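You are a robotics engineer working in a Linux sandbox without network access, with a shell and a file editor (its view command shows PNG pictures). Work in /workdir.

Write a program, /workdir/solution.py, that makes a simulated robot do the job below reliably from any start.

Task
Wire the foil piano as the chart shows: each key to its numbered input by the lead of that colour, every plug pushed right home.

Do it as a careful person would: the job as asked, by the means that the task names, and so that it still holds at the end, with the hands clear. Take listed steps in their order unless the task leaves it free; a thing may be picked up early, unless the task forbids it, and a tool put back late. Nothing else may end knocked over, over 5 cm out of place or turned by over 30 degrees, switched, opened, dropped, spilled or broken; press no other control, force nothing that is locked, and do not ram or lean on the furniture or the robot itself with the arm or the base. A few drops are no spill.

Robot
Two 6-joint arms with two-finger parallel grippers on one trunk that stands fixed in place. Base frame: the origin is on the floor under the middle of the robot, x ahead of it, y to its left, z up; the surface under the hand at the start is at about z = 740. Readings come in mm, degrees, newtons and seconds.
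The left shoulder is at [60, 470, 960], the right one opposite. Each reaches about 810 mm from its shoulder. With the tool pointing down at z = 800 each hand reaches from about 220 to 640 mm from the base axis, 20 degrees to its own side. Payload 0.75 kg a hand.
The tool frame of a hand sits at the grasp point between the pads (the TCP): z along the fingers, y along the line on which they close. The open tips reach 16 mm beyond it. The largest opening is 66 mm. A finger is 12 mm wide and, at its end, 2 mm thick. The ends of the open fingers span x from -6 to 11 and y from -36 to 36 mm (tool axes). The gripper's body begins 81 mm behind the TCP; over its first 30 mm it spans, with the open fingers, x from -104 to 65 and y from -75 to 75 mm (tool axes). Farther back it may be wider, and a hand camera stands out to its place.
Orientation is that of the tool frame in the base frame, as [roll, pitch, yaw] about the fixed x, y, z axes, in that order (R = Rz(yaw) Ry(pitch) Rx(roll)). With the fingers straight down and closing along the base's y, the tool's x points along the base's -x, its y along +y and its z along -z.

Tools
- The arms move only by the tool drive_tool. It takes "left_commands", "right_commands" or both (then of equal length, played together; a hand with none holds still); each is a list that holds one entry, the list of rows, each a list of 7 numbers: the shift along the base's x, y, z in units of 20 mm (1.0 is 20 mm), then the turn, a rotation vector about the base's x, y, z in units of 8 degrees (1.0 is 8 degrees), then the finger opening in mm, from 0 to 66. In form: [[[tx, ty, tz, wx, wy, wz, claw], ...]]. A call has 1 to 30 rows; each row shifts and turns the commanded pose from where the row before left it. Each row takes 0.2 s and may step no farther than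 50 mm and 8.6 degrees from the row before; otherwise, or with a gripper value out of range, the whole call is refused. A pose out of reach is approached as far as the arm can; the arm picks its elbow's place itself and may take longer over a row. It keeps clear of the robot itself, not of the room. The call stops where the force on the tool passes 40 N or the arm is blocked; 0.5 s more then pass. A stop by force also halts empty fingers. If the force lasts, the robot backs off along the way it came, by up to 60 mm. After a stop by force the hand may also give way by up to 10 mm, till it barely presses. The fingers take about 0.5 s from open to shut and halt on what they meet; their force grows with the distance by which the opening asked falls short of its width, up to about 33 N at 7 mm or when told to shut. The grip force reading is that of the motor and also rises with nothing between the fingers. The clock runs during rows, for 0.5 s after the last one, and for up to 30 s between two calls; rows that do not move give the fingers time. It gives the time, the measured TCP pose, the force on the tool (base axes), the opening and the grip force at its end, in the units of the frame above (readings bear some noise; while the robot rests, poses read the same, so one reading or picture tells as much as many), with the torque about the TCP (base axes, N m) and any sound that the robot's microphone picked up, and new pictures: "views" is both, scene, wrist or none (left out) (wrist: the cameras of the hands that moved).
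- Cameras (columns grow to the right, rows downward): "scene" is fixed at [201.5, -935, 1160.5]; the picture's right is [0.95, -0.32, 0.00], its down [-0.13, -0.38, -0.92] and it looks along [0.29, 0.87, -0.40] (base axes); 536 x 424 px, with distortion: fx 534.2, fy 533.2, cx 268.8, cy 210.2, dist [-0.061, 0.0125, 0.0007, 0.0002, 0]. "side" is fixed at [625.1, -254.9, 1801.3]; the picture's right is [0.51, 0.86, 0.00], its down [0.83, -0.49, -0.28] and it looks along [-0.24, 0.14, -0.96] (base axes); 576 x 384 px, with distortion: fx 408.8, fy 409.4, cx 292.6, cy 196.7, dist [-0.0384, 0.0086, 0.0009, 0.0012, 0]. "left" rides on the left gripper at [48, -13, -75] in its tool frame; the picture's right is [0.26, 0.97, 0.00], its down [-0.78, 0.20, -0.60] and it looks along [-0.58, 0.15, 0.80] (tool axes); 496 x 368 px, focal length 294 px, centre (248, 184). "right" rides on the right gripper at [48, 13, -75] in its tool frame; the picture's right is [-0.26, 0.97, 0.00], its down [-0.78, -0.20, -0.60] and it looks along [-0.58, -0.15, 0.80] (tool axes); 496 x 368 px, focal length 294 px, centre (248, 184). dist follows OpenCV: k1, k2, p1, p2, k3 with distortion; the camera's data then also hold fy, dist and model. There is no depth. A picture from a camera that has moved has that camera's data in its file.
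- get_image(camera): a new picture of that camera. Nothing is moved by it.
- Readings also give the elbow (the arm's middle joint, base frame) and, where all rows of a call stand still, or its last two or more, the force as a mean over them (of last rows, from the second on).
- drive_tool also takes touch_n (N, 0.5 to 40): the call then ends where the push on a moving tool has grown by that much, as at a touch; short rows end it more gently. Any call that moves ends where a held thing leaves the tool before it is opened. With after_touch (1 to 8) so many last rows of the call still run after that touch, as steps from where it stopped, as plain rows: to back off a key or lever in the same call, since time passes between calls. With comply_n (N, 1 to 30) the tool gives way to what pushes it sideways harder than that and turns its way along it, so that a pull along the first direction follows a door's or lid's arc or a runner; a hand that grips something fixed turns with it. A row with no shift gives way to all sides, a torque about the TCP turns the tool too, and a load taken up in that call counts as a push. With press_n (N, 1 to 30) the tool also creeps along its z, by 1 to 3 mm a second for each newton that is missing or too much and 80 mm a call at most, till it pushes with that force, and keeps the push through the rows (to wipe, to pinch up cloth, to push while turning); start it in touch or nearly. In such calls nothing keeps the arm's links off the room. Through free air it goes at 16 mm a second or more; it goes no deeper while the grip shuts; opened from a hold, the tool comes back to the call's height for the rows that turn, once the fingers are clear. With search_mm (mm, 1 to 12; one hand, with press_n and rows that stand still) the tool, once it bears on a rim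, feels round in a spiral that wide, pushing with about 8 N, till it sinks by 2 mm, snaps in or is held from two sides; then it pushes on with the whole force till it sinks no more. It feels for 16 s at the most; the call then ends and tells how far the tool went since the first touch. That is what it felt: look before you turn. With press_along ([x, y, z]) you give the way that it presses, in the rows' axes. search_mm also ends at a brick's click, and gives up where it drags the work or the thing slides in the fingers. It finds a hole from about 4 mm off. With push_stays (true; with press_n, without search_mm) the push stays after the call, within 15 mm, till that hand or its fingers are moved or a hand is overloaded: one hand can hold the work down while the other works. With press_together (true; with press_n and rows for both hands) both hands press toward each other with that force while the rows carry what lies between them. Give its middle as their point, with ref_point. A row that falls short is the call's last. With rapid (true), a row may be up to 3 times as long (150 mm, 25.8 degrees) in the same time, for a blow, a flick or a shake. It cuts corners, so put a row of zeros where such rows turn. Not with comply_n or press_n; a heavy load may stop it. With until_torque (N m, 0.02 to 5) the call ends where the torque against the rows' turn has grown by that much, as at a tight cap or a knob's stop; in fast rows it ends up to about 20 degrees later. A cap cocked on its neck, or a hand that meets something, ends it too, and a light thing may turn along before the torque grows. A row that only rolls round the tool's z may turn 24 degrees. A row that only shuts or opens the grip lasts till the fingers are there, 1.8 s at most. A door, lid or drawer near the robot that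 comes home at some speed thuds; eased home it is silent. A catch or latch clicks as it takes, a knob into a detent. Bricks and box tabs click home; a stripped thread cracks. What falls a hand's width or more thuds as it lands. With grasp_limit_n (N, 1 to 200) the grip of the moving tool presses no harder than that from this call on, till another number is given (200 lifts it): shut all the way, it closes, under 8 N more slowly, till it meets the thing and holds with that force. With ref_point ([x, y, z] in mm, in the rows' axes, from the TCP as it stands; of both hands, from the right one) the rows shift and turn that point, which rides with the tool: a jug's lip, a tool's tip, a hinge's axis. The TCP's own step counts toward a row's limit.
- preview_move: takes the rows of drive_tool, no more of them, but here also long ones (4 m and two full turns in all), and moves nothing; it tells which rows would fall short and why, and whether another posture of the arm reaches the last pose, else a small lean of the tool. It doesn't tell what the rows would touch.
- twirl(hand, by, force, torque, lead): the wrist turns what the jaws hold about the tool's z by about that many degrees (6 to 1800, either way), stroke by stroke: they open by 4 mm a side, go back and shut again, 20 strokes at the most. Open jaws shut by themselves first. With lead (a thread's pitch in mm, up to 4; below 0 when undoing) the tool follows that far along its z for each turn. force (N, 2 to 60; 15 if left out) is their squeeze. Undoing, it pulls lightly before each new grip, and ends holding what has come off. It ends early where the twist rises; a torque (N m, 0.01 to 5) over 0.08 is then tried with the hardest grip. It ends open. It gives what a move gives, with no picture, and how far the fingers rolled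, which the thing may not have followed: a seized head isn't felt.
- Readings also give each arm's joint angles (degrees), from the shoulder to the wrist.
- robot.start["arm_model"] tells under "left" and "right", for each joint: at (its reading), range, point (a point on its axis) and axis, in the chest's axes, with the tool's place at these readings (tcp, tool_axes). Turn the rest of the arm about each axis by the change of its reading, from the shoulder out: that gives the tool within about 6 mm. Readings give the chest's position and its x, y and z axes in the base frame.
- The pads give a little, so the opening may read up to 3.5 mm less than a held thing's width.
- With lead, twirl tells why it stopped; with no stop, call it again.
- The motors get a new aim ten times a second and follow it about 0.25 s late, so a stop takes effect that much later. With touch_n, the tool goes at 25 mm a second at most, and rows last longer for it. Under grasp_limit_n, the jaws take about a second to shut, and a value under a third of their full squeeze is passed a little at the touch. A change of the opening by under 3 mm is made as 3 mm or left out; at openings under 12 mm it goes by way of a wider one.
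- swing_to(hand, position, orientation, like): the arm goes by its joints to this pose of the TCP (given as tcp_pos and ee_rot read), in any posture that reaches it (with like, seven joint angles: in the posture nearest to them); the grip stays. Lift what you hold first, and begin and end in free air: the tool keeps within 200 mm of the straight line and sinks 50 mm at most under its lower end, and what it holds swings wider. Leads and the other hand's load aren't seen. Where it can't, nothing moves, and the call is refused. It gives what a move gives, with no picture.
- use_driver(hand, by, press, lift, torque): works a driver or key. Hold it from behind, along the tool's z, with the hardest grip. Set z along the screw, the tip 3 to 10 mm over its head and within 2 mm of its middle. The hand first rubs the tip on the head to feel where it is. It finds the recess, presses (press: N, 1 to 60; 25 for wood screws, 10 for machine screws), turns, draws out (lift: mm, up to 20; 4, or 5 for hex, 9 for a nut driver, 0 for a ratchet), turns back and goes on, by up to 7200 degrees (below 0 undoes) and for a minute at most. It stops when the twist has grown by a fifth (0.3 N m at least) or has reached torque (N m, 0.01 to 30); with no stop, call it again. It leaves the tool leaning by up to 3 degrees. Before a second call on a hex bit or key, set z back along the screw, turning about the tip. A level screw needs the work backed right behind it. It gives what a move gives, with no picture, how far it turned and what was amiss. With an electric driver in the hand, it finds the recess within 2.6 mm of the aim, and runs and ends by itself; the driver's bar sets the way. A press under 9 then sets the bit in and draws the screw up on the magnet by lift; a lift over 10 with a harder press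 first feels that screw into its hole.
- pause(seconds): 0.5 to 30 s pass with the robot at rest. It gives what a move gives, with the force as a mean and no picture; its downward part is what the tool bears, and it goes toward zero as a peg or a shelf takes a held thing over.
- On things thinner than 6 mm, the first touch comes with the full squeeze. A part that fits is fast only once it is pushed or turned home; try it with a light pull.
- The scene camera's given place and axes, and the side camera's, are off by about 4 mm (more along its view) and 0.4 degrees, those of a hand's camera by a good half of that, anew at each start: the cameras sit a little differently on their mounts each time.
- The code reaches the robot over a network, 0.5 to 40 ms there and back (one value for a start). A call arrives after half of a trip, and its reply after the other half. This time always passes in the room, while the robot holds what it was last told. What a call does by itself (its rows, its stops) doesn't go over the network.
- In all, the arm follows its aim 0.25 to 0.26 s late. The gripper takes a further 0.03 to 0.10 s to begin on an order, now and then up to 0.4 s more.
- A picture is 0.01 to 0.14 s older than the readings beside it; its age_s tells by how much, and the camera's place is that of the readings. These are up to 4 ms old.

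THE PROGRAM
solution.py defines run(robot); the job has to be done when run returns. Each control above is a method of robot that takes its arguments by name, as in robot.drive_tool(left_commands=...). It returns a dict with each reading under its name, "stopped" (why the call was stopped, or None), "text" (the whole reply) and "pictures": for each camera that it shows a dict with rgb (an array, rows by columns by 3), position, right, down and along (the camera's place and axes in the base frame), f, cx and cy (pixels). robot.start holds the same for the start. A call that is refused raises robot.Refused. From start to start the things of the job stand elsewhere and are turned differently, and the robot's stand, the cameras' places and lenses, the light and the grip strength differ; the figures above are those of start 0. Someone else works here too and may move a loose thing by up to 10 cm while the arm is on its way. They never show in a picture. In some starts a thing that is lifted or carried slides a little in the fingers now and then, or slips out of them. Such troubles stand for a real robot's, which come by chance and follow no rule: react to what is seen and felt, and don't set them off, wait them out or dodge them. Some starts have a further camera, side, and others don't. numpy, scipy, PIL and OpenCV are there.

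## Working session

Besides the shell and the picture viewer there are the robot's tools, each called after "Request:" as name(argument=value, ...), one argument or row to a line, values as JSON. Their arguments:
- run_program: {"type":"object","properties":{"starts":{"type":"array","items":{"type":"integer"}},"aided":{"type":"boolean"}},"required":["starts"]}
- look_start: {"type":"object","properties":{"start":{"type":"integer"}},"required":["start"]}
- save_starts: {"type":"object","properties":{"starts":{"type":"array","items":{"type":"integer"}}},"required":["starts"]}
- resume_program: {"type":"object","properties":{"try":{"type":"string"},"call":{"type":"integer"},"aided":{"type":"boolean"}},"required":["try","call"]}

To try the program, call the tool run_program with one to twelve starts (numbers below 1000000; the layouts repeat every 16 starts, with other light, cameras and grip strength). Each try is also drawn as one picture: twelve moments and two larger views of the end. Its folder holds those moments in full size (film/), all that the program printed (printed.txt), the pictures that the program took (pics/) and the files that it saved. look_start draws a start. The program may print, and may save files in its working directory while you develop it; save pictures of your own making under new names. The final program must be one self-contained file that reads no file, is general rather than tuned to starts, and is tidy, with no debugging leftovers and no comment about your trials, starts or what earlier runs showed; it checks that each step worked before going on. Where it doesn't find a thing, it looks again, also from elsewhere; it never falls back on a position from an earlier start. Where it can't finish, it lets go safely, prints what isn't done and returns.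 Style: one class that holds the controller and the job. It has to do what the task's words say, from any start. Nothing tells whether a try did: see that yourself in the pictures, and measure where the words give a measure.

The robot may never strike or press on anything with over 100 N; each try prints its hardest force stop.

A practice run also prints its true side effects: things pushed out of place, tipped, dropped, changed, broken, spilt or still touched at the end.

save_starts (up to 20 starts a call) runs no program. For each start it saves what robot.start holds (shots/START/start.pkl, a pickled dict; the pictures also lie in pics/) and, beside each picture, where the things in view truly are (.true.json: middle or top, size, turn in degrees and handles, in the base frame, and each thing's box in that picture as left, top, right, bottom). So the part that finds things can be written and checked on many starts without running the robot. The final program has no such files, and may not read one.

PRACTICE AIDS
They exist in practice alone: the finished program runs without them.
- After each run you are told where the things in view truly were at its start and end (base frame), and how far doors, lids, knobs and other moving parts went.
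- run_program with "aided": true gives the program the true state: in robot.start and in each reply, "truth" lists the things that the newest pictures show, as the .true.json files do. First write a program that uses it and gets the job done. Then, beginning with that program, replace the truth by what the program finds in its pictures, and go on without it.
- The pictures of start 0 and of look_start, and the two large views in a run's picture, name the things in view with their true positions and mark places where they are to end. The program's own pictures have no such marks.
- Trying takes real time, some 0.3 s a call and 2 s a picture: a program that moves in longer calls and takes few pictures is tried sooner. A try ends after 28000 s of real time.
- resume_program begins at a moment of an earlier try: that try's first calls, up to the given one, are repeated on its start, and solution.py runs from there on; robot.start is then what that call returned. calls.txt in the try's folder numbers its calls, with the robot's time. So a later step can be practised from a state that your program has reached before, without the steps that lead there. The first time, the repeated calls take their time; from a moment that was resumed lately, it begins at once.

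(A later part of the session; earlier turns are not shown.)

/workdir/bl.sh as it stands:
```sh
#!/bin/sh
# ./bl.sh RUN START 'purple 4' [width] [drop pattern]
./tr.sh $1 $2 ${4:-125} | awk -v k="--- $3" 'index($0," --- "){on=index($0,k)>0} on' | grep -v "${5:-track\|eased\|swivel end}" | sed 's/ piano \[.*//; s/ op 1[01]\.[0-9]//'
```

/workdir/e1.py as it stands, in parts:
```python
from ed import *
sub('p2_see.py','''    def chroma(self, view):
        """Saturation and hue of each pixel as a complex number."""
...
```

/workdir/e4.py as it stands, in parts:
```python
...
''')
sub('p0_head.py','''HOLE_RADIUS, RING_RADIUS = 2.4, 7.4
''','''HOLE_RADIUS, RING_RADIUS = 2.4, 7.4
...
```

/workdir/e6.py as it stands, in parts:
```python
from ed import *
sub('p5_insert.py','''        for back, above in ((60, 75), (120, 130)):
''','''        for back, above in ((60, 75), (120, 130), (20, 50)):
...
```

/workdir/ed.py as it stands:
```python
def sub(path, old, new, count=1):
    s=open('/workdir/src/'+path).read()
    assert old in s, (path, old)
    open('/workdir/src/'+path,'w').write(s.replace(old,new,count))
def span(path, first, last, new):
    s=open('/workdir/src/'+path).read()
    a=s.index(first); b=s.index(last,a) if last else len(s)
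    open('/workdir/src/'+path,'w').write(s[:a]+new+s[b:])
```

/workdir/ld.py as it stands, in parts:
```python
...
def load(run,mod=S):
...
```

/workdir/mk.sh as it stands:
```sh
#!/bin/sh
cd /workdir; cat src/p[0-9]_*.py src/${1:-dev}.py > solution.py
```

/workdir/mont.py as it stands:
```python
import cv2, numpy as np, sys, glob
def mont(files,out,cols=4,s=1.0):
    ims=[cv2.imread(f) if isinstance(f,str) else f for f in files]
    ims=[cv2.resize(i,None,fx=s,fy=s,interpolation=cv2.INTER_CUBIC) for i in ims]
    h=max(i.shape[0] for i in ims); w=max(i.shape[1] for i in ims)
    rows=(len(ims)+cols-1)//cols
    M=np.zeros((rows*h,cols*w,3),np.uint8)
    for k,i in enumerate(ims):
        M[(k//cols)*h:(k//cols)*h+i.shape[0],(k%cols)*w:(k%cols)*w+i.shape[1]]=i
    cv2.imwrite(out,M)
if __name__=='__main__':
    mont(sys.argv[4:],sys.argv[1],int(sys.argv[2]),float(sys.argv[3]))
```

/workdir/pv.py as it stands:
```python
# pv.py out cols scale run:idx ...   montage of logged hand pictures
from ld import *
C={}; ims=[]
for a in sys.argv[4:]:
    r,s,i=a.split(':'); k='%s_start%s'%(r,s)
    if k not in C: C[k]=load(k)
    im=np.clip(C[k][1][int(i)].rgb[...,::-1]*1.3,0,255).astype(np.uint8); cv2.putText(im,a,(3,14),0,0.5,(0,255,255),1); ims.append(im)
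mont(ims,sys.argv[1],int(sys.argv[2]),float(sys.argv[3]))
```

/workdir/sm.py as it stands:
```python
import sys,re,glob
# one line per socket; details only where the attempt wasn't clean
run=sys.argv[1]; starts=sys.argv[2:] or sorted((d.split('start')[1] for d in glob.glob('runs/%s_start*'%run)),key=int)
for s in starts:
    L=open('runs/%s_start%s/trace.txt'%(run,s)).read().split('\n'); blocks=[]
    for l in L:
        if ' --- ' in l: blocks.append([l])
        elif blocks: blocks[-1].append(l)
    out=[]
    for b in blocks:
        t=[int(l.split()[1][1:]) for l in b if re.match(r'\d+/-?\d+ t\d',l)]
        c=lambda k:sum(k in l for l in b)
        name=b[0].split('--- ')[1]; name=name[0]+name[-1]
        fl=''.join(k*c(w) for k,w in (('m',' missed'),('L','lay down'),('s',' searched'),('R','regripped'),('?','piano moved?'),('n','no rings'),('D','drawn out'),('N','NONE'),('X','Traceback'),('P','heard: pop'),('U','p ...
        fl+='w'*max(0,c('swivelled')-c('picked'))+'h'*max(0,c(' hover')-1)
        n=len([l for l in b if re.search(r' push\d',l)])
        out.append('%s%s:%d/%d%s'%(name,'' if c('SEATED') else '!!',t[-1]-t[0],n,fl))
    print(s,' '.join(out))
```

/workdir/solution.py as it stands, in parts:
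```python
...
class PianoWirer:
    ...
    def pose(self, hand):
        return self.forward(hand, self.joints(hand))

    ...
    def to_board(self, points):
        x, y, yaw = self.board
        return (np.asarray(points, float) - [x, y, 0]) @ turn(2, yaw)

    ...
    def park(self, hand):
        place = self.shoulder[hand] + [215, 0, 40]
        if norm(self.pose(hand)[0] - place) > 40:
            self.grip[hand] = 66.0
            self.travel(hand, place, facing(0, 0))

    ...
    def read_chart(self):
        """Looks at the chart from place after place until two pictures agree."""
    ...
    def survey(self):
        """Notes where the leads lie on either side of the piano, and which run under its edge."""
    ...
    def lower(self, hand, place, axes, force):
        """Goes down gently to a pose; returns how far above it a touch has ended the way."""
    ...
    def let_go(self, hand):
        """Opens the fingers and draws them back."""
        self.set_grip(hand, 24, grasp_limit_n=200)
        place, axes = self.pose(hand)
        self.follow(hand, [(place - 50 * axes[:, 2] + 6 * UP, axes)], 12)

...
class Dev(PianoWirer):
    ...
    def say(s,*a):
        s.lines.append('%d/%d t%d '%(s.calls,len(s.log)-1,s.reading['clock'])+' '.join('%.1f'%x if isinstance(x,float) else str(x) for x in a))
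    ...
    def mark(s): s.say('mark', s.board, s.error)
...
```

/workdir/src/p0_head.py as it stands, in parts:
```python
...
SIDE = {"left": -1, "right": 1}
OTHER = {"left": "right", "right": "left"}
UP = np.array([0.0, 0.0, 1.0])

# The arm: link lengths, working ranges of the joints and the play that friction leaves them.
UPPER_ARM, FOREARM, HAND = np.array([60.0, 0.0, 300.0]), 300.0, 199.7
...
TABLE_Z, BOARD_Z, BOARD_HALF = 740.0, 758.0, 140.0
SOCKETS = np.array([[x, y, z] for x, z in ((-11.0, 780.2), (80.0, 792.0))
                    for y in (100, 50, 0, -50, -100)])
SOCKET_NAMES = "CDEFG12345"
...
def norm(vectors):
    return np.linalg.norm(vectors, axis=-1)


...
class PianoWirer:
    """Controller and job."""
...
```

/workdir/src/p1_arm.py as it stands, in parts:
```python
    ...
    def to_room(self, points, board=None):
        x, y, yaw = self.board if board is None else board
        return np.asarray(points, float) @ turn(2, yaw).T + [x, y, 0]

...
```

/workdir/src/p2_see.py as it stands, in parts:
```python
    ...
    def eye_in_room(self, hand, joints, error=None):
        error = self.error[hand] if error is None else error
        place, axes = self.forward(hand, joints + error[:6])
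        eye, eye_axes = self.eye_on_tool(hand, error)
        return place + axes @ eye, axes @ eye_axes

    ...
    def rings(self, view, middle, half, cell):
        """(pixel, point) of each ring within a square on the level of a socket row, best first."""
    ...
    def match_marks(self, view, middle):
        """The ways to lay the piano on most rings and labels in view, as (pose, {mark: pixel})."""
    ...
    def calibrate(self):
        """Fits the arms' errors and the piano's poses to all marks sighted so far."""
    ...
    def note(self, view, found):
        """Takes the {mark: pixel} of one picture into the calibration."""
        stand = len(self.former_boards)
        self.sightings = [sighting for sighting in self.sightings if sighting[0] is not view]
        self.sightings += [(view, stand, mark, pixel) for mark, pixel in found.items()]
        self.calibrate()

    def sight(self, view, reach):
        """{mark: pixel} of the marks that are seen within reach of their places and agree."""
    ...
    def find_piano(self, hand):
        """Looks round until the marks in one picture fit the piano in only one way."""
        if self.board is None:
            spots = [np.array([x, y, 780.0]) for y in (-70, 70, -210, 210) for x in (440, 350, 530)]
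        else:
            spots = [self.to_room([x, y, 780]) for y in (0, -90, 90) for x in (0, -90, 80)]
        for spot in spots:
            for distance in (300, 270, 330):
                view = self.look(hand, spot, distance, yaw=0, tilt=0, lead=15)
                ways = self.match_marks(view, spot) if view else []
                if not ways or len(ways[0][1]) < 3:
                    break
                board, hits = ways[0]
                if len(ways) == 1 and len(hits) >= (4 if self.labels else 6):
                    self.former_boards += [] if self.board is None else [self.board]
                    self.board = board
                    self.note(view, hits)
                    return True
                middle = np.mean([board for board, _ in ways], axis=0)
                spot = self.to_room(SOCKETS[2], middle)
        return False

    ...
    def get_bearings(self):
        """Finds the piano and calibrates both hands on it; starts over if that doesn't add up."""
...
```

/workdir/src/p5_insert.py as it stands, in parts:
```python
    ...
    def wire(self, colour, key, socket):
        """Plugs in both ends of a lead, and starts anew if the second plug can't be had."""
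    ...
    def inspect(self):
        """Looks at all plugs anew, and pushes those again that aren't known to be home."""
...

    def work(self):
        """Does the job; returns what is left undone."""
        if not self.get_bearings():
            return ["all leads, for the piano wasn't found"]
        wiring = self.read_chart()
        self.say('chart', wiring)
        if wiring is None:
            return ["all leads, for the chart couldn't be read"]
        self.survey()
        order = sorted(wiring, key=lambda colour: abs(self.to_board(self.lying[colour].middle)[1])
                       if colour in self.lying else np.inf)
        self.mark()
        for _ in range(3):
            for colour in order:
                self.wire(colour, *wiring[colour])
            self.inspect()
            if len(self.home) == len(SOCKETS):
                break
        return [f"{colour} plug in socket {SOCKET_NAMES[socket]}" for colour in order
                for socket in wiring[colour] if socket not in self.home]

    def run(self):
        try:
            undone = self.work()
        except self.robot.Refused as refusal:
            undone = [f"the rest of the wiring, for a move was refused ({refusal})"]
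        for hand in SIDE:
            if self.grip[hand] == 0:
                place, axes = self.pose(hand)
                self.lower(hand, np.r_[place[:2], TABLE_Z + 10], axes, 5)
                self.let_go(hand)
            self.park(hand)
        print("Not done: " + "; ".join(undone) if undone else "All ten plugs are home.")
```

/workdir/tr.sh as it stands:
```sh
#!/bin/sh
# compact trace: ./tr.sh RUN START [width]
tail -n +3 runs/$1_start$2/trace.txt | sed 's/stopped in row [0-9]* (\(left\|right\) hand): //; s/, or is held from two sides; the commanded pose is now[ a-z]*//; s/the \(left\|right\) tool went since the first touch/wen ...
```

```bash
cd /workdir && python sm.py 022 && grep -h "SEATED" runs/022_start*/trace.txt | awk '{print $NF}' | sort -n | tail -25 | tr '\n' ' '; grep -c "far gap" runs/022_start*/trace.txt | tr '\n' ' '; grep -n "again\|EMPTY" runs/022_start*/trace.txt | grep -v " again [lr]" | head
```

```text
1000 pG:97/8 p4:95/7s yD:133/10s y1:113/7s bF:108/7 b5:107/7s rC:107/7s r2:234/35RR gE:159/7Ls g3:243/8Ls
1001 yD:111/11 y1:109/14 pG:110/7s p4:105/10s rC:129/11s r2:150/26sR bF:112/10s b5:93/10 gE:108/7 g3:164/6s
1002 pG:94/8 p4:120/10s yD:231/12Ls y1:185/10s bF:106/9s b5:140/19R rC:105/9 r2:183/9Ls gE:168/9Ls g3:258/10Ls
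1003 pG:105/11D p4:114/10s yD:117/14 y1:95/11 rC:111/10 r2:93/5s bF:119/12s b5:105/11 gE:161/10L g3:186/11Ls
1004 yD:118/9sD y1:88/9 bF:180/10L? b5:167/10m pG:111/9s p4:99/10 rC:104/10? r2:161/7L gE:108/13s g3:212/10Ls?
1005 pG:103/11s p4:109/10s yD:120/12s y1:175/12Ls rC:112/11s r2:185/10mLs bF:104/10 b5:122/10s gE:155/11L g3:193/11L
1006 pG:107/11D p4:115/9s rC:112/11 r2:111/10s yD:113/11s y1:203/11Lsh bF:112/11s b5:92/11 gE:133/9s g3:144/13
1007 pG:122/12 p4:111/10s yD:115/10s y1:138/11s rC:99/10 r2:106/10s bF:115/10s b5:102/8s gE:151/10sh g3:187/11sh
1008 yD:141/10sD y1:180/9Ls pG:112/8s p4:92/11 bF:143/17sR b5:103/9s rC:227/7LLs r2!!:131/0RPU rC:87/12s r2:176/11Ls gE:164/7Ls g3!!:98/0RPU gE:70/10s g3:116/7s
1009 pG:104/10s p4:113/10s yD:143/9s y1:107/10s bF:118/11 b5:97/12 rC:118/10 r2:93/11 gE:106/14 g3:209/19sR
1010 yD:109/12 y1:168/10Ls pG:99/9 p4:118/8s bF:138/15s b5:108/13 rC:169/11Ls r2:108/10s gE:155/12L g3:167/11s
1011 pG:90/5D p4:100/8s yD:126/9sD y1:110/11s bF:90/5 b5:92/6 rC:120/11s r2:132/10ssNh gE:144/13sR g3:270/12LL
0.2 0.2 0.2 0.2 0.2 0.3 0.3 0.3 0.3 0.3 0.4 0.4 0.4 0.4 0.5 0.6 0.8 0.9 1.5 2.0 2.1 2.1 2.3 4.1 5.1 runs/022_start1000/trace.txt:18 runs/022_start1001/trace.txt:18 runs/022_start1002/trace.txt:16 runs/022_start1003/trace.txt:16 runs/022_start1004/trace.txt:16 runs/022_start1005/trace.txt:16 runs/022_start1006/trace.txt:15 runs/022_start1007/trace.txt:19 runs/022_start1008/trace.txt:16 runs/022_start1009/trace.txt:18 runs/022_start1010/trace.txt:18 runs/022_start1011/trace.txt:17 runs/022_start1000/trace.txt:39:159/43 t320    drive stopped in row 10 (right hand): it sank and bears again, or is held from two sides; the commanded pose is now  ['the right tool went since the first touch: [1.1, 0.5, -6.3]']
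runs/022_start1000/trace.txt:65:216/51 t442    drive stopped in row 10 (right hand): it sank and bears again, or is held from two sides; the commanded pose is now  ['the right tool went since the first touch: [-3.0, -2.3, -8.3]']
runs/022_start1000/trace.txt:94:271/59 t561    drive stopped in row 10 (left hand): it sank and bears again, or is held from two sides; the commanded pose is now t ['the left tool went since the first touch: [-1.0, 0.6, -6.0]']
runs/022_start1000/trace.txt:169:432/83 t886    drive stopped in row 10 (left hand): it sank and bears again, or is held from two sides; the commanded pose is now t ['the left tool went since the first touch: [0.6, 0.4, -6.6]']
runs/022_start1000/trace.txt:270:633/109 t1282    drive stopped in row 10 (right hand): it sank and bears again, or is held from two sides; the commanded pose is now  ['the right tool went since the first touch: [0.6, 0.1, -5.6]']
runs/022_start1000/trace.txt:302:741/119 t1494    drive stopped in row 10 (right hand): it sank and bears again, or is held from two sides; the commanded pose is now  ['the right tool went since the first touch: [-2.5, -1.0, -5.0]']
runs/022_start1001/trace.txt:73:233/54 t448    drive stopped in row 10 (right hand): it sank and bears again, or is held from two sides; the commanded pose is now  ['the right tool went since the first touch: [0.2, -0.5, -6.0]']
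runs/022_start1001/trace.txt:101:288/65 t553    drive stopped in row 10 (right hand): it sank and bears again, or is held from two sides; the commanded pose is now  ['the right tool went since the first touch: [-0.4, 0.3, -6.8]']
runs/022_start1001/trace.txt:160:403/81 t787    drive stopped in row 10 (left hand): it sank and bears again, or is held from two sides; the commanded pose is now t ['the left tool went since the first touch: [0.1, 0.5, -6.0]']
runs/022_start1001/trace.txt:213:486/92 t944    drive stopped in row 10 (right hand): it sank and bears again, or is held from two sides; the commanded pose is now  ['the right tool went since the first touch: [0.3, 0.0, -6.4]']
```

View /workdir/runs/022_start1008/film.png

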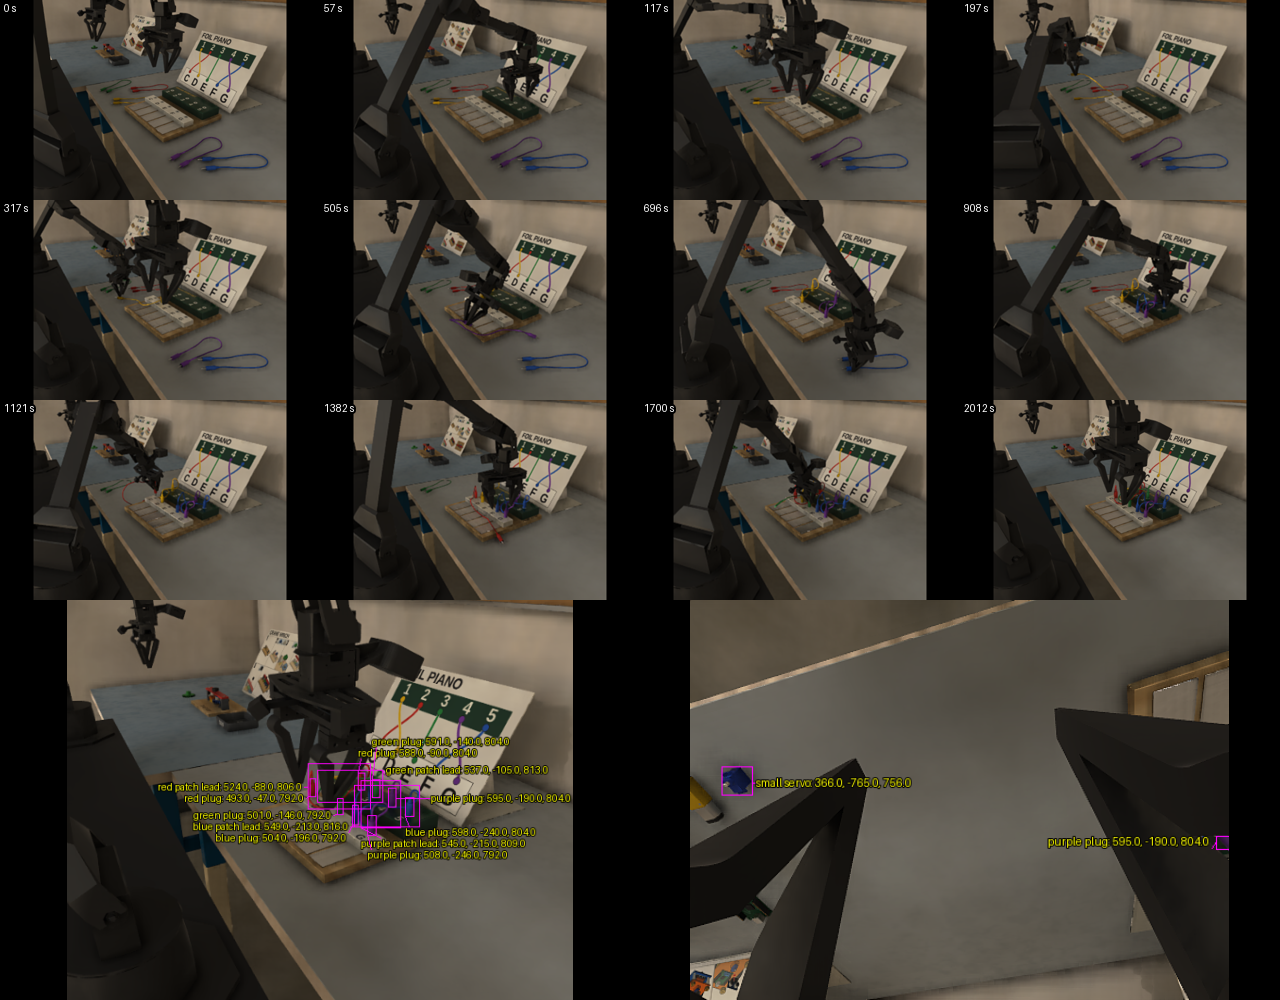

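```bash
cd /workdir && grep -n -A1 "piano moved" runs/022_start1004/trace.txt | cut -c1-220; ./bl.sh 022 1008 'red 2' 200 'push\|track' | head -30; ./bl.sh 022 1008 'green 3' 200 'push\|track' | head -12
```

```text
66:213/51 t432    piano moved? [-7.2 -8.7 -1.3] [0, 2, 3, 4, 6, 7, 8, 9, 11, 12, 16, 17, 18, 19]
67-213/51 t432    track [0, 2, 3, 4, 6, 7, 8, 9, 11, 12, 16, 17, 18, 19] [ 0.5 -0.  -0.1  0.6] res 1.1
--
191:504/92 t975    piano moved? [6.8 8.6 1.5] [0, 7, 15, 17]
192-504/92 t975    track [0, 7, 15, 17] [ 0.4 -0.1 -0.2  0.5] res 0.6
--
285:726/123 t1397    piano moved? [-5.7 -8.6 -1.1] [7, 15, 16, 17]
286-726/123 t1397    track [7, 15, 16, 17] [-0.1  0.3 -0.1  0.5] res 1.2
562/96 t1150 --- red 2
601/106 t1272 regripped
602/107 t1272 at r q 1.00 true-sock [0.5 0.7 11.8] | err [-0.8 -0. 0.6] tilt 2 true 1
602/107 t1272 engaged? [1. 0.3 13.1] 31.4 1.0
603/107 t1274 pull6 tip [-1.3 -0.6 -12.9] rot [0. 0. 0.] F [0.3 1.3 -6.5]
604/107 t1276 pull10 tip [-1.2 -0.5 -12.7] rot [0. 0. 0.] F [-1.7 -1.9 -8.9]
605/107 t1278 pull13 tip [-0.5 -0. -10.9] rot [0. 0. 0.] F [-1.2 -0.9 -9.2]
606/107 t1278 drive None ['heard: pop']
606/107 t1279 pull16 tip [13.3 8.2 16.6] rot [0. 0. 0.] F [0.6 0.8 -1.5]
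607/107 t1281 hoist [-40. 80.4 1120. ]
655/113 t1373 --- red 2
662/116 t1386 examined r q 1.00 at [-83.6 -162.8 751.7] yaw -97 slope -12 | err [1.8 -0.5 1.3] tilt 78 true 70
666/116 t1393 lowered by 0.6 raised 5.7 aside 0
668/116 t1396 hoist [-75. 40. 1060.]
670/117 t1403 picked r q 0.89 lean 75.9 mid [1.9 0.3 10.5] | err [-1.9 0.5 -1.1] tilt 88 true 82
678/117 t1419 limit 3 aim 30 swivel end [1.4 0.6 -1.5] (40, 0)
681/118 t1422 swivelled r q 1.00 lean 15.6 mid [3.9 0.3 7.4] | err [-0.7 -0.4 0.9] tilt 15 true 14
681/118 t1422 lay down right [-110.2 -17.9 774.5] yaw -88.4 lean 15.6
695/121 t1455 examined r q 1.00 at [-109.8 -24.2 766.3] yaw -0 slope 2 | err [0.8 0.4 -1.6] tilt 92 true 90
701/121 t1465 lowered by 6.3 raised 2.3 aside 0
703/121 t1468 hoist [-75. 40. 1060.]
705/122 t1472 picked r q 1.00 lean 92.8 mid [2.9 0.4 10. ] | err [-2.2 -0.3 -0.5] tilt 107 true 106
713/122 t1489 limit 3 aim 30 swivel end [-1.4 0.4 0.9] (40, 0)
716/123 t1492 swivelled r q 0.97 lean 27.9 mid [3.6 0.1 8.6] | err [-1.6 -0. 0.9] tilt 3 true 5
721/125 t1504 hover r q 1.00 lean 25.4 mid [4.3 0.4 7.5] yaw 5 | err [-0.9 0.7 0.1] tilt 2 true 2
730/125 t1518 lowered tip [-0.1 0.1 -2.6] rot [0.1 -0.4 0.3] F [-1.1 -1.1 0. ]
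731/125 t1518 drive it sank and bears again['went: [1.0, 0.4, -5.1]']
731/125 t1523 searched tip [1. 0.1 -6.6] rot [-0. -0.4 -0.1] F [-0.6 0.1 1.3]
732/126 t1523 at r q 1.00 true-sock [0.6 -0.8 18. ] | err [1.6 0.9 -0.3] tilt 6 true 3
732/126 t1523 engaged? [0.2 0.1 7.7] 31.3 1.0
827/137 t1713 --- green 3
862/147 t1800 regripped
863/148 t1800 at r q 1.00 true-sock [-0. -0. 11.8] | err [-0.9 0.5 1. ] tilt 1 true 1
863/148 t1800 engaged? [0.8 0.2 12.7] 30.6 1.0
864/148 t1802 pull6 tip [-0.9 0. -12.4] rot [0. 0. 0.] F [-1.8 0.1 -6.9]
865/148 t1804 pull10 tip [-0.9 0.1 -12.3] rot [0. 0. 0.] F [-1.8 -2.1 -8.4]
866/148 t1805 pull13 tip [-1. 0.2 -12. ] rot [0. 0. 0.] F [-2.1 -0.2 -9. ]
867/148 t1807 pull16 tip [-0.1 1. -10.3] rot [0. 0. 0.] F [-2.8 -0.3 -10. ]
868/148 t1807 drive None ['heard: pop']
868/148 t1809 pull19 tip [19.1 13.8 27.1] rot [0. 0. 0.] F [0.8 0.6 -1.9]
869/148 t1811 hoist [-39.9 -19.8 1120. ]
903/153 t1887 --- green 3
```

```bash
cd /workdir && grep -n "mark\|track\|SEATED\|examined" runs/022_start1004/trace.txt | cut -c1-260 | head -48
```

```text
2:70/30 t142 mark [470.7 -40.1  -2.8] {'left': array([-0. ,  0.7, -0.5, -4.3,  1.4,  0.5, -0.7,  0.3,  1.1, -0.1, -0.2, -0. ]), 'right': array([-0. ,  0. ,  0.2,  1. , -1.5, -3. ,  2.1, -0.8, -4.6, -0.3,  0. , -0. ])}
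4:76/32 t155 examined l q 1.00 at [-147.   229.6  743.8] yaw 152 slope 2 | err [ 0.7 -0.6 -2.2] tilt 92 true 90
11:100/35 t210    track [0, 1, 2, 3, 8, 9, 10, 11, 17, 18] [ 0.5  0.8 -0.   0.6] res 0.4
13:102/36 t212    track [0, 1, 8, 17, 18] [0.  0.  0.  0.8] res 0.3
29:127/38 t260    track [0, 8, 10, 17, 18] [ 0.1 -0.2  0.   0.4] res 0.3
31:127/38 t260 SEATED yellow D [ 0.5 -0.6 11.8] tilt 1 piano [465.0, -51.0] -4.0 mine [471.3 -39.5  -2.8] gap -0.1
33:132/40 t273 examined l q 1.00 at [-85.8 177.5 742.3] yaw 21 slope -12 | err [-1.3 -0.4 -4.1] tilt 78 true 90
39:152/43 t315    track [5, 6, 7, 8, 15, 16, 17] [ 0.3  0.3 -0.   0.4] res 0.4
41:154/44 t317    track [5, 7] [-0.4 -0.4  0.1  0.9] res 0.3
55:174/46 t348    track [6, 7] [0.1 0.2 0.2 0.2] res 0.3
57:174/46 t348 SEATED yellow 1 [ 0.3 -1.2 12. ] tilt 1 piano [465.0, -51.0] -4.0 mine [471.3 -39.4  -2.5] gap -0.1
59:181/48 t366 examined r q 1.00 at [  13.5 -319.6  746.5] yaw -168 slope 10 | err [-11.2  -8.9   0.8] tilt 100 true 90
67:213/51 t432    track [0, 2, 3, 4, 6, 7, 8, 9, 11, 12, 16, 17, 18, 19] [ 0.5 -0.  -0.1  0.6] res 1.1
68:218/53 t443 examined r q 1.00 at [ -19.9 -209.1  744.8] yaw -30 slope 1 | err [ 1.1  0.8 -1.2] tilt 91 true 90
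73:239/56 t487    track [2, 4, 6, 7, 14, 15, 16, 17] [ 0.   0.4 -0.1  0.4] res 0.6
75:241/57 t489    track [3, 4, 6, 7, 16, 17] [ 0.3 -0.3  0.   0.4] res 0.4
90:267/59 t528    track [4, 6, 16, 17, 18] [-0.3  0.1 -0.   0.5] res 0.8
92:267/59 t528 SEATED blue F [-0.5  0.1 11.8] tilt 1 piano [465.0, -51.0] -4.0 mine [464.6 -47.9  -3.9] gap 0.1
94:276/63 t545 examined r q 0.97 at [-148.5  -87.1  744.2] yaw -81 slope -1 | err [ 1.   0.5 -2.8] tilt 89 true 88
100:304/65 t586 examined r q 1.00 at [-150.4  -88.9  744.8] yaw -82 slope 5 | err [ 0.9  0.9 -1. ] tilt 95 true 90
109:342/68 t654    track [7, 8, 9, 18, 19] [-0.1 -0.5  0.1  0.2] res 1.0
111:344/69 t657    track [9] [-0.3  0.1 -0.   0. ] res 0.0
126:369/71 t695    track [8] [-0.3  0.  -0.   0. ] res 0.0
128:369/71 t695 SEATED blue 5 [-0.8 -0.7 12. ] tilt 0 piano [465.0, -51.0] -4.0 mine [463.8 -48.3  -3.9] gap 0.8
130:374/73 t705 examined r q 1.00 at [ -80.8 -281.9  745.5] yaw -177 slope 6 | err [ 2.7  0.6 -0.3] tilt 96 true 90
136:395/76 t753    track [4, 6, 7, 8, 17, 18] [ 0.3  0.7 -0.   0.3] res 0.4
138:397/77 t756    track [4, 7, 17, 18] [ 0.7 -0.1 -0.   0.5] res 0.2
154:422/79 t806    track [7, 8, 17, 18, 19] [-0.3 -0.1 -0.   0. ] res 0.6
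156:422/79 t806 SEATED purple G [-1.  -1.1 11.8] tilt 1 piano [465.0, -51.0] -4.0 mine [464.5 -47.9  -4. ] gap -0.0
158:427/81 t819 examined r q 1.00 at [ -66.7 -195.1  747. ] yaw -57 slope -9 | err [ 1.8  1.4 -2.3] tilt 81 true 78
164:448/84 t865    track [6, 7, 8, 18, 19] [-0.1 -0.3  0.1  0.2] res 0.4
166:450/85 t867    track [8] [-0.3  0.1 -0.   0. ] res 0.0
181:475/87 t905    track [19] [ 0.3 -0.   0.  -0. ] res 0.0
183:475/87 t905 SEATED purple 4 [-0.3 -0.6 12. ] tilt 0 piano [465.0, -51.0] -4.0 mine [464.3 -48.1  -3.9] gap 0.4
185:482/89 t924 examined l q 1.00 at [-42.2 340.  745. ] yaw -161 slope 10 | err [ 0.2  8.6 -0.6] tilt 100 true 90
192:504/92 t975    track [0, 7, 15, 17] [ 0.4 -0.1 -0.2  0.5] res 0.6
194:506/93 t977    track [6, 15, 16] [ 0.   0.2 -0.   0.7] res 0.5
209:527/95 t1009    track [7, 17] [-0.7  0.3  0.   0.1] res 0.0
211:527/95 t1009 SEATED red C [ 0.  -0.5 11.8] tilt 1 piano [465.0, -51.0] -4.0 mine [470.7 -39.2  -2.6] gap 0.1
213:532/97 t1023 examined l q 1.00 at [-17.  223.4 748.7] yaw 63 slope -9 | err [ 0.7 -0.2 -3.6] tilt 81 true 78
220:560/100 t1079    track [2, 6, 7, 12, 13, 16, 17, 18] [ 0.9  0.2 -0.2  0.5] res 0.4
221:565/102 t1088 examined l q 1.00 at [-122.4  183.2  745.6] yaw -164 slope 9 | err [-0.2 -0.2 -0.1] tilt 99 true 90
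227:587/105 t1134    track [6, 7, 16, 17, 18, 19] [0.1 0.  0.1 0.3] res 0.5
229:589/106 t1136    track [6, 7, 18] [-0.9 -0.3  0.1  0.5] res 0.4
241:612/108 t1170    track [7, 17, 18] [ 0.3  0.2 -0.   0.2] res 0.3
243:612/108 t1170 SEATED red 2 [-0.2 -1.3 12. ] tilt 1 piano [465.0, -51.0] -4.0 mine [471.  -39.1  -2.7] gap -0.1
245:617/110 t1181 examined l q 0.89 at [-74.9 385.4 741.1] yaw 103 slope -13 | err [ 2.  -2.2 -5.3] tilt 77 true 90
251:638/113 t1227    track [12, 13, 15, 16] [ 0.1 -0.1 -0.1  0.5] res 0.4
```

```bash
cd /workdir && cat ld.py && python - <<'EOF'
import pickle,glob
for d in sorted(glob.glob('runs/02[02]_start*')):
    st,L=pickle.load(open(d+'/log.pkl','rb'))
    n=[l for l in open(d+'/trace.txt') if ' chart ' in l][0].split()[0]
    print(d[5:], len(st['former_boards']), n, end=' | ')
EOF
python - <<'EOF'
import pickle
st,L=pickle.load(open('/workdir/runs/022_start1004/log.pkl','rb'))
print()
for v in L[:24]: print(v['n'],v['hand'][0],None if v['board'] is None else v['board'].round(1),end='; ')
EOF
```

```text
import pickle,numpy as np,glob,sys,importlib,types,cv2,json
sys.path.insert(0,'/workdir')
import solution as S
from types import SimpleNamespace as NS
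from mont import mont
np.set_printoptions(precision=1,suppress=True,linewidth=200)
def load(run,mod=S):
    d=glob.glob('/workdir/runs/%s*'%run)[0] if not run.startswith('/') else run
    d=('/workdir/runs/'+run) if glob.glob('/workdir/runs/'+run) else d
    st,L=pickle.load(open(d+'/log.pkl','rb'))
    w=mod.PianoWirer.__new__(mod.PianoWirer); w.sightings=[]; w.lying={}; w.labels={}; w.say=lambda *a:None; w.__dict__.update(st)
    V=[NS(**v) for v in L]
    fs=sorted((f for f in glob.glob(d+'/pics/*.png') if not f.split('/')[-1].startswith('000_') and ('left' in f or 'right' in f)),key=lambda f:int(f.split('/')[-1].split('_')[0]))
    fs=fs[len(fs)-len(V):]
    for i,v in enumerate(V):
        v.eye=w.eye_in_room(v.hand,v.joints)
        if v.rgb is None: v.file=fs[i]; v.rgb=cv2.imread(fs[i])[...,::-1].copy()
        v.gray=cv2.cvtColor(v.rgb,cv2.COLOR_RGB2GRAY).astype(np.float32)
    return w,V
def over(w,v,eye,middle,pin,img=None,k=4,half=75,col=(0,255,0)):
    px,nr,wt=w.edges(NS(view=v,eye=eye),middle,pin); c=w.project(v,middle,eye).astype(int)
    im=np.clip(v.rgb[...,::-1]*1.6,0,255).astype(np.uint8) if img is None else cv2.cvtColor(np.uint8(img*255),cv2.COLOR_GRAY2BGR)
    M=np.array([[k,0,-k*(c[0]-half)],[0,k,-k*(c[1]-half)]],float)
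    o=cv2.warpAffine(im,M,(2*half*k,2*half*k),flags=cv2.INTER_CUBIC)
    for p in px[wt>0]: cv2.circle(o,tuple(np.int32(np.round(M@[*p,1]))),1,col,-1)
    return o
020_start208 0 60/24 | 020_start209 0 54/22 | 020_start211 0 57/23 | 020_start213 0 58/23 | 020_start214 0 69/28 | 020_start215 0 57/23 | 020_start216 0 54/21 | 020_start217 0 59/24 | 020_start219 0 56/23 | 020_start220 0 54/22 | 020_start222 0 60/25 | 020_start223 0 56/23 | 022_start1000 0 53/21 | 022_start1001 0 59/24 | 022_start1002 0 58/24 | 022_start1003 0 60/24 | 022_start1004 1 53/22 | 022_start1005 0 54/22 | 022_start1006 0 55/23 | 022_start1007 0 56/23 | 022_start1008 0 51/20 | 022_start1009 0 59/24 | 022_start1010 0 53/21 | 022_start1011 0 58/24 | 
0 r None; 1 r [466.1 -53.1  -6.3]; 2 r [466.2 -48.1  -3.3]; 3 r [466.2 -48.1  -3.3]; 4 r [466.2 -48.1  -3.3]; 5 r [466.2 -48.1  -3.3]; 6 r [463.5 -48.4  -3.8]; 7 r [463.2 -49.3  -3.6]; 8 r [463.2 -49.3  -3.6]; 9 r [463.2 -49.3  -3.6]; 10 r [463.2 -49.1  -3.7]; 11 l [463.7 -49.   -3.6]; 12 l [463.7 -49.   -3.6]; 13 l [463.7 -49.   -3.6]; 14 l [463.7 -49.   -3.6]; 15 l [463.7 -49.   -3.6]; 16 l [463.7 -49.   -3.6]; 17 l [463.7 -49.   -3.6]; 18 l [463.7 -49.   -3.6]; 19 l [463.7 -49.   -3.6]; 20 l [463.7 -49.   -3.6]; 21 l [470.7 -40.1  -2.8]; 22 l [470.7 -40.1  -2.8]; 23 l [470.7 -40.1  -2.8]; 
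```

```bash
cd /workdir && cat > t60.py <<'EOF'
from ld import *
w,V=load('022_start1004')
w.labels={}; w.filled={}; w.error={h:np.zeros(12) for h in S.SIDE}
for v in V[:21]:
    v.eye=w.eye_in_room(v.hand,v.joints)
    w.board=V[11].board
    t=w.to_room([25,0,785])
    ways=w.match_marks(v,t)
    r=[len(w.rings(v,np.r_[t[:2],S.SOCKETS[row,2]],240,0.8)) for row in (0,5)]
    print(v.n,v.hand[0],r,len(ways),[sorted(h) for _,h in ways][:3])
EOF
python t60.py; python pv.py /tmp/a.png 3 0.8 022:1004:11 022:1004:12 022:1004:13 022:1004:15 022:1004:16 022:1004:20
```

```text
0 r [5, 4] 1 [[0, 1, 2, 3, 4, 6, 7, 8, 9]]
1 r [5, 3] 1 [[0, 1, 2, 3, 4, 6, 7, 8]]
2 r [2, 3] 2 [[2, 3, 5, 7, 8], [3, 4, 6, 8, 9]]
3 r [2, 3] 3 [[1, 2, 5, 6, 7], [2, 3, 6, 7, 8], [3, 4, 7, 8, 9]]
4 r [4, 3] 2 [[0, 1, 2, 3, 6, 7, 8], [1, 2, 3, 4, 7, 8, 9]]
5 r [4, 5] 1 [[0, 1, 2, 3, 5, 6, 7, 8, 9]]
6 r [5, 2] 1 [[0, 1, 2, 3, 4, 5, 8]]
7 r [2, 4] 2 [[2, 3, 5, 6, 7, 8], [3, 4, 6, 7, 8, 9]]
8 r [3, 2] 1 [[0, 3, 4, 6, 7]]
9 r [5, 5] 1 [[0, 1, 2, 3, 4, 5, 6, 7, 8, 9]]
10 r [4, 5] 1 [[0, 1, 2, 3, 5, 6, 7, 8, 9]]
11 l [4, 4] 2 [[0, 1, 2, 3, 5, 6, 7, 8], [1, 2, 3, 4, 6, 7, 8, 9]]
12 l [3, 3] 3 [[0, 1, 2, 5, 6, 7], [1, 2, 3, 6, 7, 8], [2, 3, 4, 7, 8, 9]]
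13 l [2, 3] 8 [[0, 1, 6, 8], [0, 1, 5, 6], [1, 2, 7, 9]]
14 l [3, 3] 3 [[0, 1, 2, 5, 6, 7], [1, 2, 3, 6, 7, 8], [2, 3, 4, 7, 8, 9]]
15 l [5, 0] 4 [[0, 4], [0, 3], [1, 4]]
16 l [5, 0] 1 [[0, 1, 2, 3, 4]]
17 l [3, 3] 2 [[0, 1, 2, 6, 7, 8], [1, 2, 3, 7, 8, 9]]
18 l [8, 0] 3 [[0, 1, 2], [1, 2, 3], [2, 3, 4]]
19 l [2, 3] 3 [[0, 1, 5, 6, 7], [1, 2, 6, 7, 8], [2, 3, 7, 8, 9]]
20 l [5, 4] 1 [[0, 1, 2, 3, 4, 5, 6, 7, 8]]
```

View /tmp/a.png

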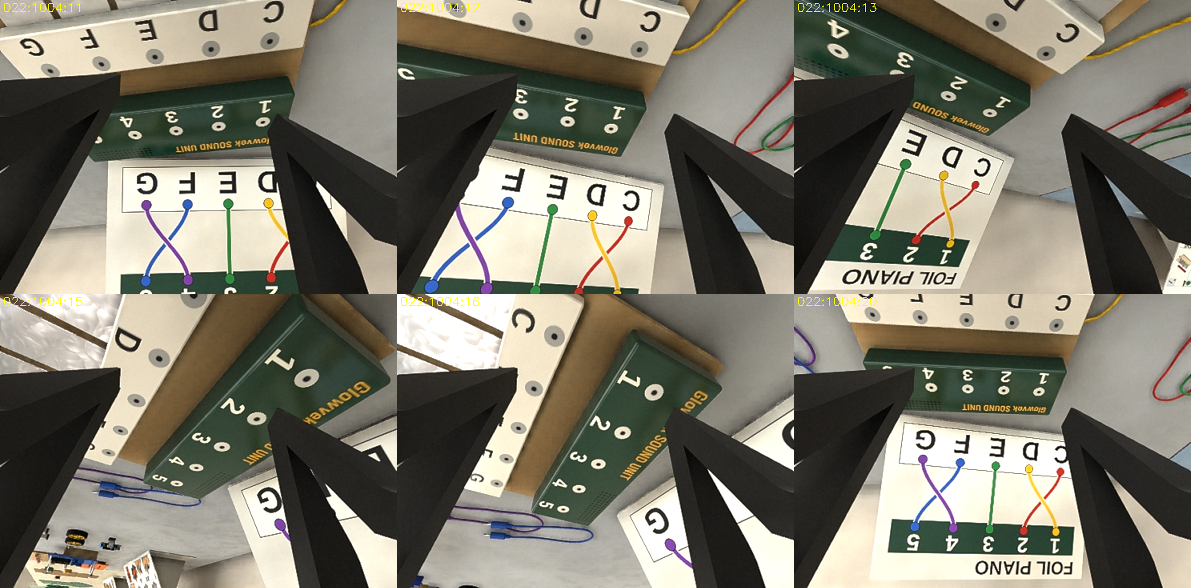

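```bash
cd /workdir && cat > t61.py <<'EOF'
import pickle,glob,numpy as np
n=0
for d in sorted(glob.glob('runs/0*_start*')):
    try: st,L=pickle.load(open(d+'/log.pkl','rb'))
    except Exception: continue
    last={}; n+=1
    for v in L:
        for t in v.get('truth') or []:
            if 'lead' in t['name'] or 'piano' in t['name']:
                c=np.array(t['centre']); 
                if t['name'] in last:
                    c0,n0=last[t['name']]
                    dd=np.linalg.norm(c-c0)
                    # before the first pick of the job nothing is touched
                    if dd>8 and ('piano' in t['name'] or not any(u['grip']==0 for u in L[:v['n']+1])):
                        print(d[5:],t['name'],n0,v['n'],(c-c0).round())
                last[t['name']]=c,v['n']
print(n)
EOF
python t61.py | tail -20
```

```text
015_start5 foil piano 35 36 [-13. -18.  -1.]
015_start7 foil piano 50 51 [-1. 20.  0.]
016_start11 foil piano 13 14 [-10.  10.   0.]
017_start0 yellow patch lead 30 31 [-1. 34.  1.]
018_start160 yellow patch lead 31 32 [ 50. -32.  27.]
018_start175 foil piano 112 113 [-15.  -6.   0.]
018_start175 foil piano 118 119 [-9. -4.  0.]
018_start175 foil piano 124 125 [-14.  -8.   0.]
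018_start175 foil piano 129 130 [-21. -17.   0.]
79
```

```bash
cd /workdir && cat > e7.py <<'EOF'
from ed import *
sub('p2_see.py','''self.former_boards += [] if self.board is None else [self.board]''','''self.former_boards += [self.board] if self.labels else []''')
span('p5_insert.py','    def work(self):',None,'''    def work(self):
        if not self.get_bearings():
            print("The piano wasn't found.")
            return
        wiring = self.read_chart()
        self.say('chart', wiring)
        if wiring is None:
            print("The chart couldn't be read.")
            return
        self.survey()
        order = sorted(wiring, key=lambda colour: abs(self.to_board(self.lying[colour].middle)[1])
                       if colour in self.lying else np.inf)
        self.mark()
        for _ in range(3):
            for colour in order:
                if self.reading["clock"] < PATIENCE:
                    self.wire(colour, *wiring[colour])
            self.inspect()
            if len(self.home) == len(SOCKETS):
                break

    def run(self):
        """Does the job, takes the hands out of the way and tells what is left undone."""
        try:
            self.work()
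        except self.robot.Refused as refusal:
            print(f"A move was refused: {refusal}")
        for hand in SIDE:
            if self.grip[hand] == 0:
                place, axes = self.pose(hand)
                self.lower(hand, np.r_[place[:2], TABLE_Z + 10], axes, 5)
                self.let_go(hand)
            self.park(hand)
        undone = [name for socket, name in enumerate(SOCKET_NAMES) if socket not in self.home]
        if undone:
            print("Not done: no plug is seen to be home in socket " + ", ".join(undone))
        else:
            print("All ten plugs are home.")
''')
sub('p0_head.py','''UP = np.array([0.0, 0.0, 1.0])
''','''UP = np.array([0.0, 0.0, 1.0])
PATIENCE = 5000.0  # seconds after which no further lead is begun
''')
EOF
python e7.py && cat > fin.py <<'EOF'
import glob,re,ast
src=''.join(open(f).read() for f in sorted(glob.glob('/workdir/src/p[0-9]_*.py')))
out=[l for l in src.split('\n') if not re.match(r'\s*(else: )?self\.(say|probe|mark|state|seated)\(',l)]
txt='\n'.join(out).rstrip('\n')+'\n\n\ndef run(robot):\n    PianoWirer(robot).run()\n'
ast.parse(txt)
open('/workdir/solution.py','w').write(txt)
for i,l in enumerate(txt.split('\n'),1):
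    if len(l)>100: print('long',i,len(l),l.strip()[:80])
t=ast.parse(txt)
for f in ast.walk(t):
    if isinstance(f,ast.FunctionDef):
        st={n.id for n in ast.walk(f) if isinstance(n,ast.Name) and isinstance(n.ctx,ast.Store)}|{a.arg for a in f.args.args}
        ld={n.id for n in ast.walk(f) if isinstance(n,ast.Name) and isinstance(n.ctx,ast.Load)}
        u=st-ld-{'_','self'}
        if u: print('unused',f.name,u)
        if len(re.findall(r'\b'+f.name+r'\b',txt))<2: print('uncalled',f.name)
for n in t.body:
    if isinstance(n,ast.Assign):
        for m in ast.walk(n.targets[0]):
            if isinstance(m,ast.Name) and len(re.findall(r'\b'+m.id+r'\b',txt))<2: print('unused const',m.id)
print(len(txt.split('\n')),'lines')
EOF
python fin.py; ./mk.sh
cat > t62.py <<'EOF'
from ld import *
w,V=load('022_start1004')
labels=w.labels; w.labels={}; w.filled={}
w.board=w.former_boards[0]; w.former_boards=[]; w.error['left']=np.zeros(12)
for v in V[:11]:
    f=w.sight(v,3); w.sightings+=[(v,0,m,p) for m,p in f.items()]
w.calibrate(); print(w.board,w.error)
v=V[20]; v.eye=w.eye_in_room('left',v.joints)
(b,h),=w.match_marks(v,w.to_room([25,0,785])); print(b); w.board=b; w.note(v,h); print(w.board,w.error)
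for reach in (16,3):
    for v in V[11:20]:
        v.eye=w.eye_in_room('left',v.joints); f=w.sight(v,reach); w.note(v,f if len(f)>=3 else {}); print(len(f),end=' ')
    print(w.board,w.error)
EOF
python t62.py
```

```text
long 808 103 x, quality = max((self.fit_plug(shot, self.lying_shape, np.r_[middle, way, 0], s
long 862 101 mask = np.clip((self.likeness(view, colour) - limit) / 0.2 + 0.5, 0, 1) * shot.l
long 983 101 """Takes a plug from above and lifts it, stepping aside where a finger lands on 
long 1065 104 point + 250 * turn(2, inward + askew) @ turn(1, -slant) @ UP, facing(inward + as
long 1100 104 spots = [(x, side * y) for x in range(-125, 0, 30) for y in (180, 205, 230) for 
long 1118 105 options.append((cost + risk + (askew / 40) ** 2 + abs(tilt - flat) / 5, place, a
long 1239 103 """Lowers the pin into the socket as far as it goes freely, feeling for the hole
long 1356 101 """Carries the plug over a socket and pushes it home; returns whether the piano 
long 1379 101 """Pulls a lead's first plug out again and lifts the lead clear; returns the han
uncalled __init__
1537 lines
[463.7 -49.   -3.6] {'left': array([0., 0., 0., 0., 0., 0., 0., 0., 0., 0., 0., 0.]), 'right': array([-0. ,  0. ,  0.1,  1. , -1.4, -3. ,  2.1, -0.8, -4.6, -0.3,  0. , -0. ])}
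[445.6 -67.   -1.3]
[463.2 -48.6  -3.6] {'left': array([ 0.5,  0.3,  0.2, -4. ,  0.6,  0.3,  0.1, -0.6,  0.3, -0. , -0. ,  0. ]), 'right': array([ 0.1,  0. ,  0.1,  1. , -1.5, -2.9,  2.1, -0.8, -4.6, -0.3,  0. , -0. ])}
8 6 5 7 9 10 6 10 7 [462.3 -47.3  -3.6] {'left': array([ 1. ,  0.7, -0.5, -4.3,  1.4,  0.7, -0.7,  0.2,  1.2, -0.1, -0.2, -0. ]), 'right': array([ 0.2,  0. ,  0.2,  1. , -1.5, -2.8,  2.1, -0.8, -4.4, -0.3,  0. , -0. ])}
8 6 5 7 9 10 6 10 7 [462.3 -47.3  -3.6] {'left': array([ 1. ,  0.7, -0.5, -4.3,  1.4,  0.7, -0.7,  0.1,  1.2, -0.1, -0.2, -0. ]), 'right': array([ 0.2,  0. ,  0.2,  1. , -1.5, -2.8,  2.1, -0.8, -4.4, -0.3,  0. , -0. ])}
```

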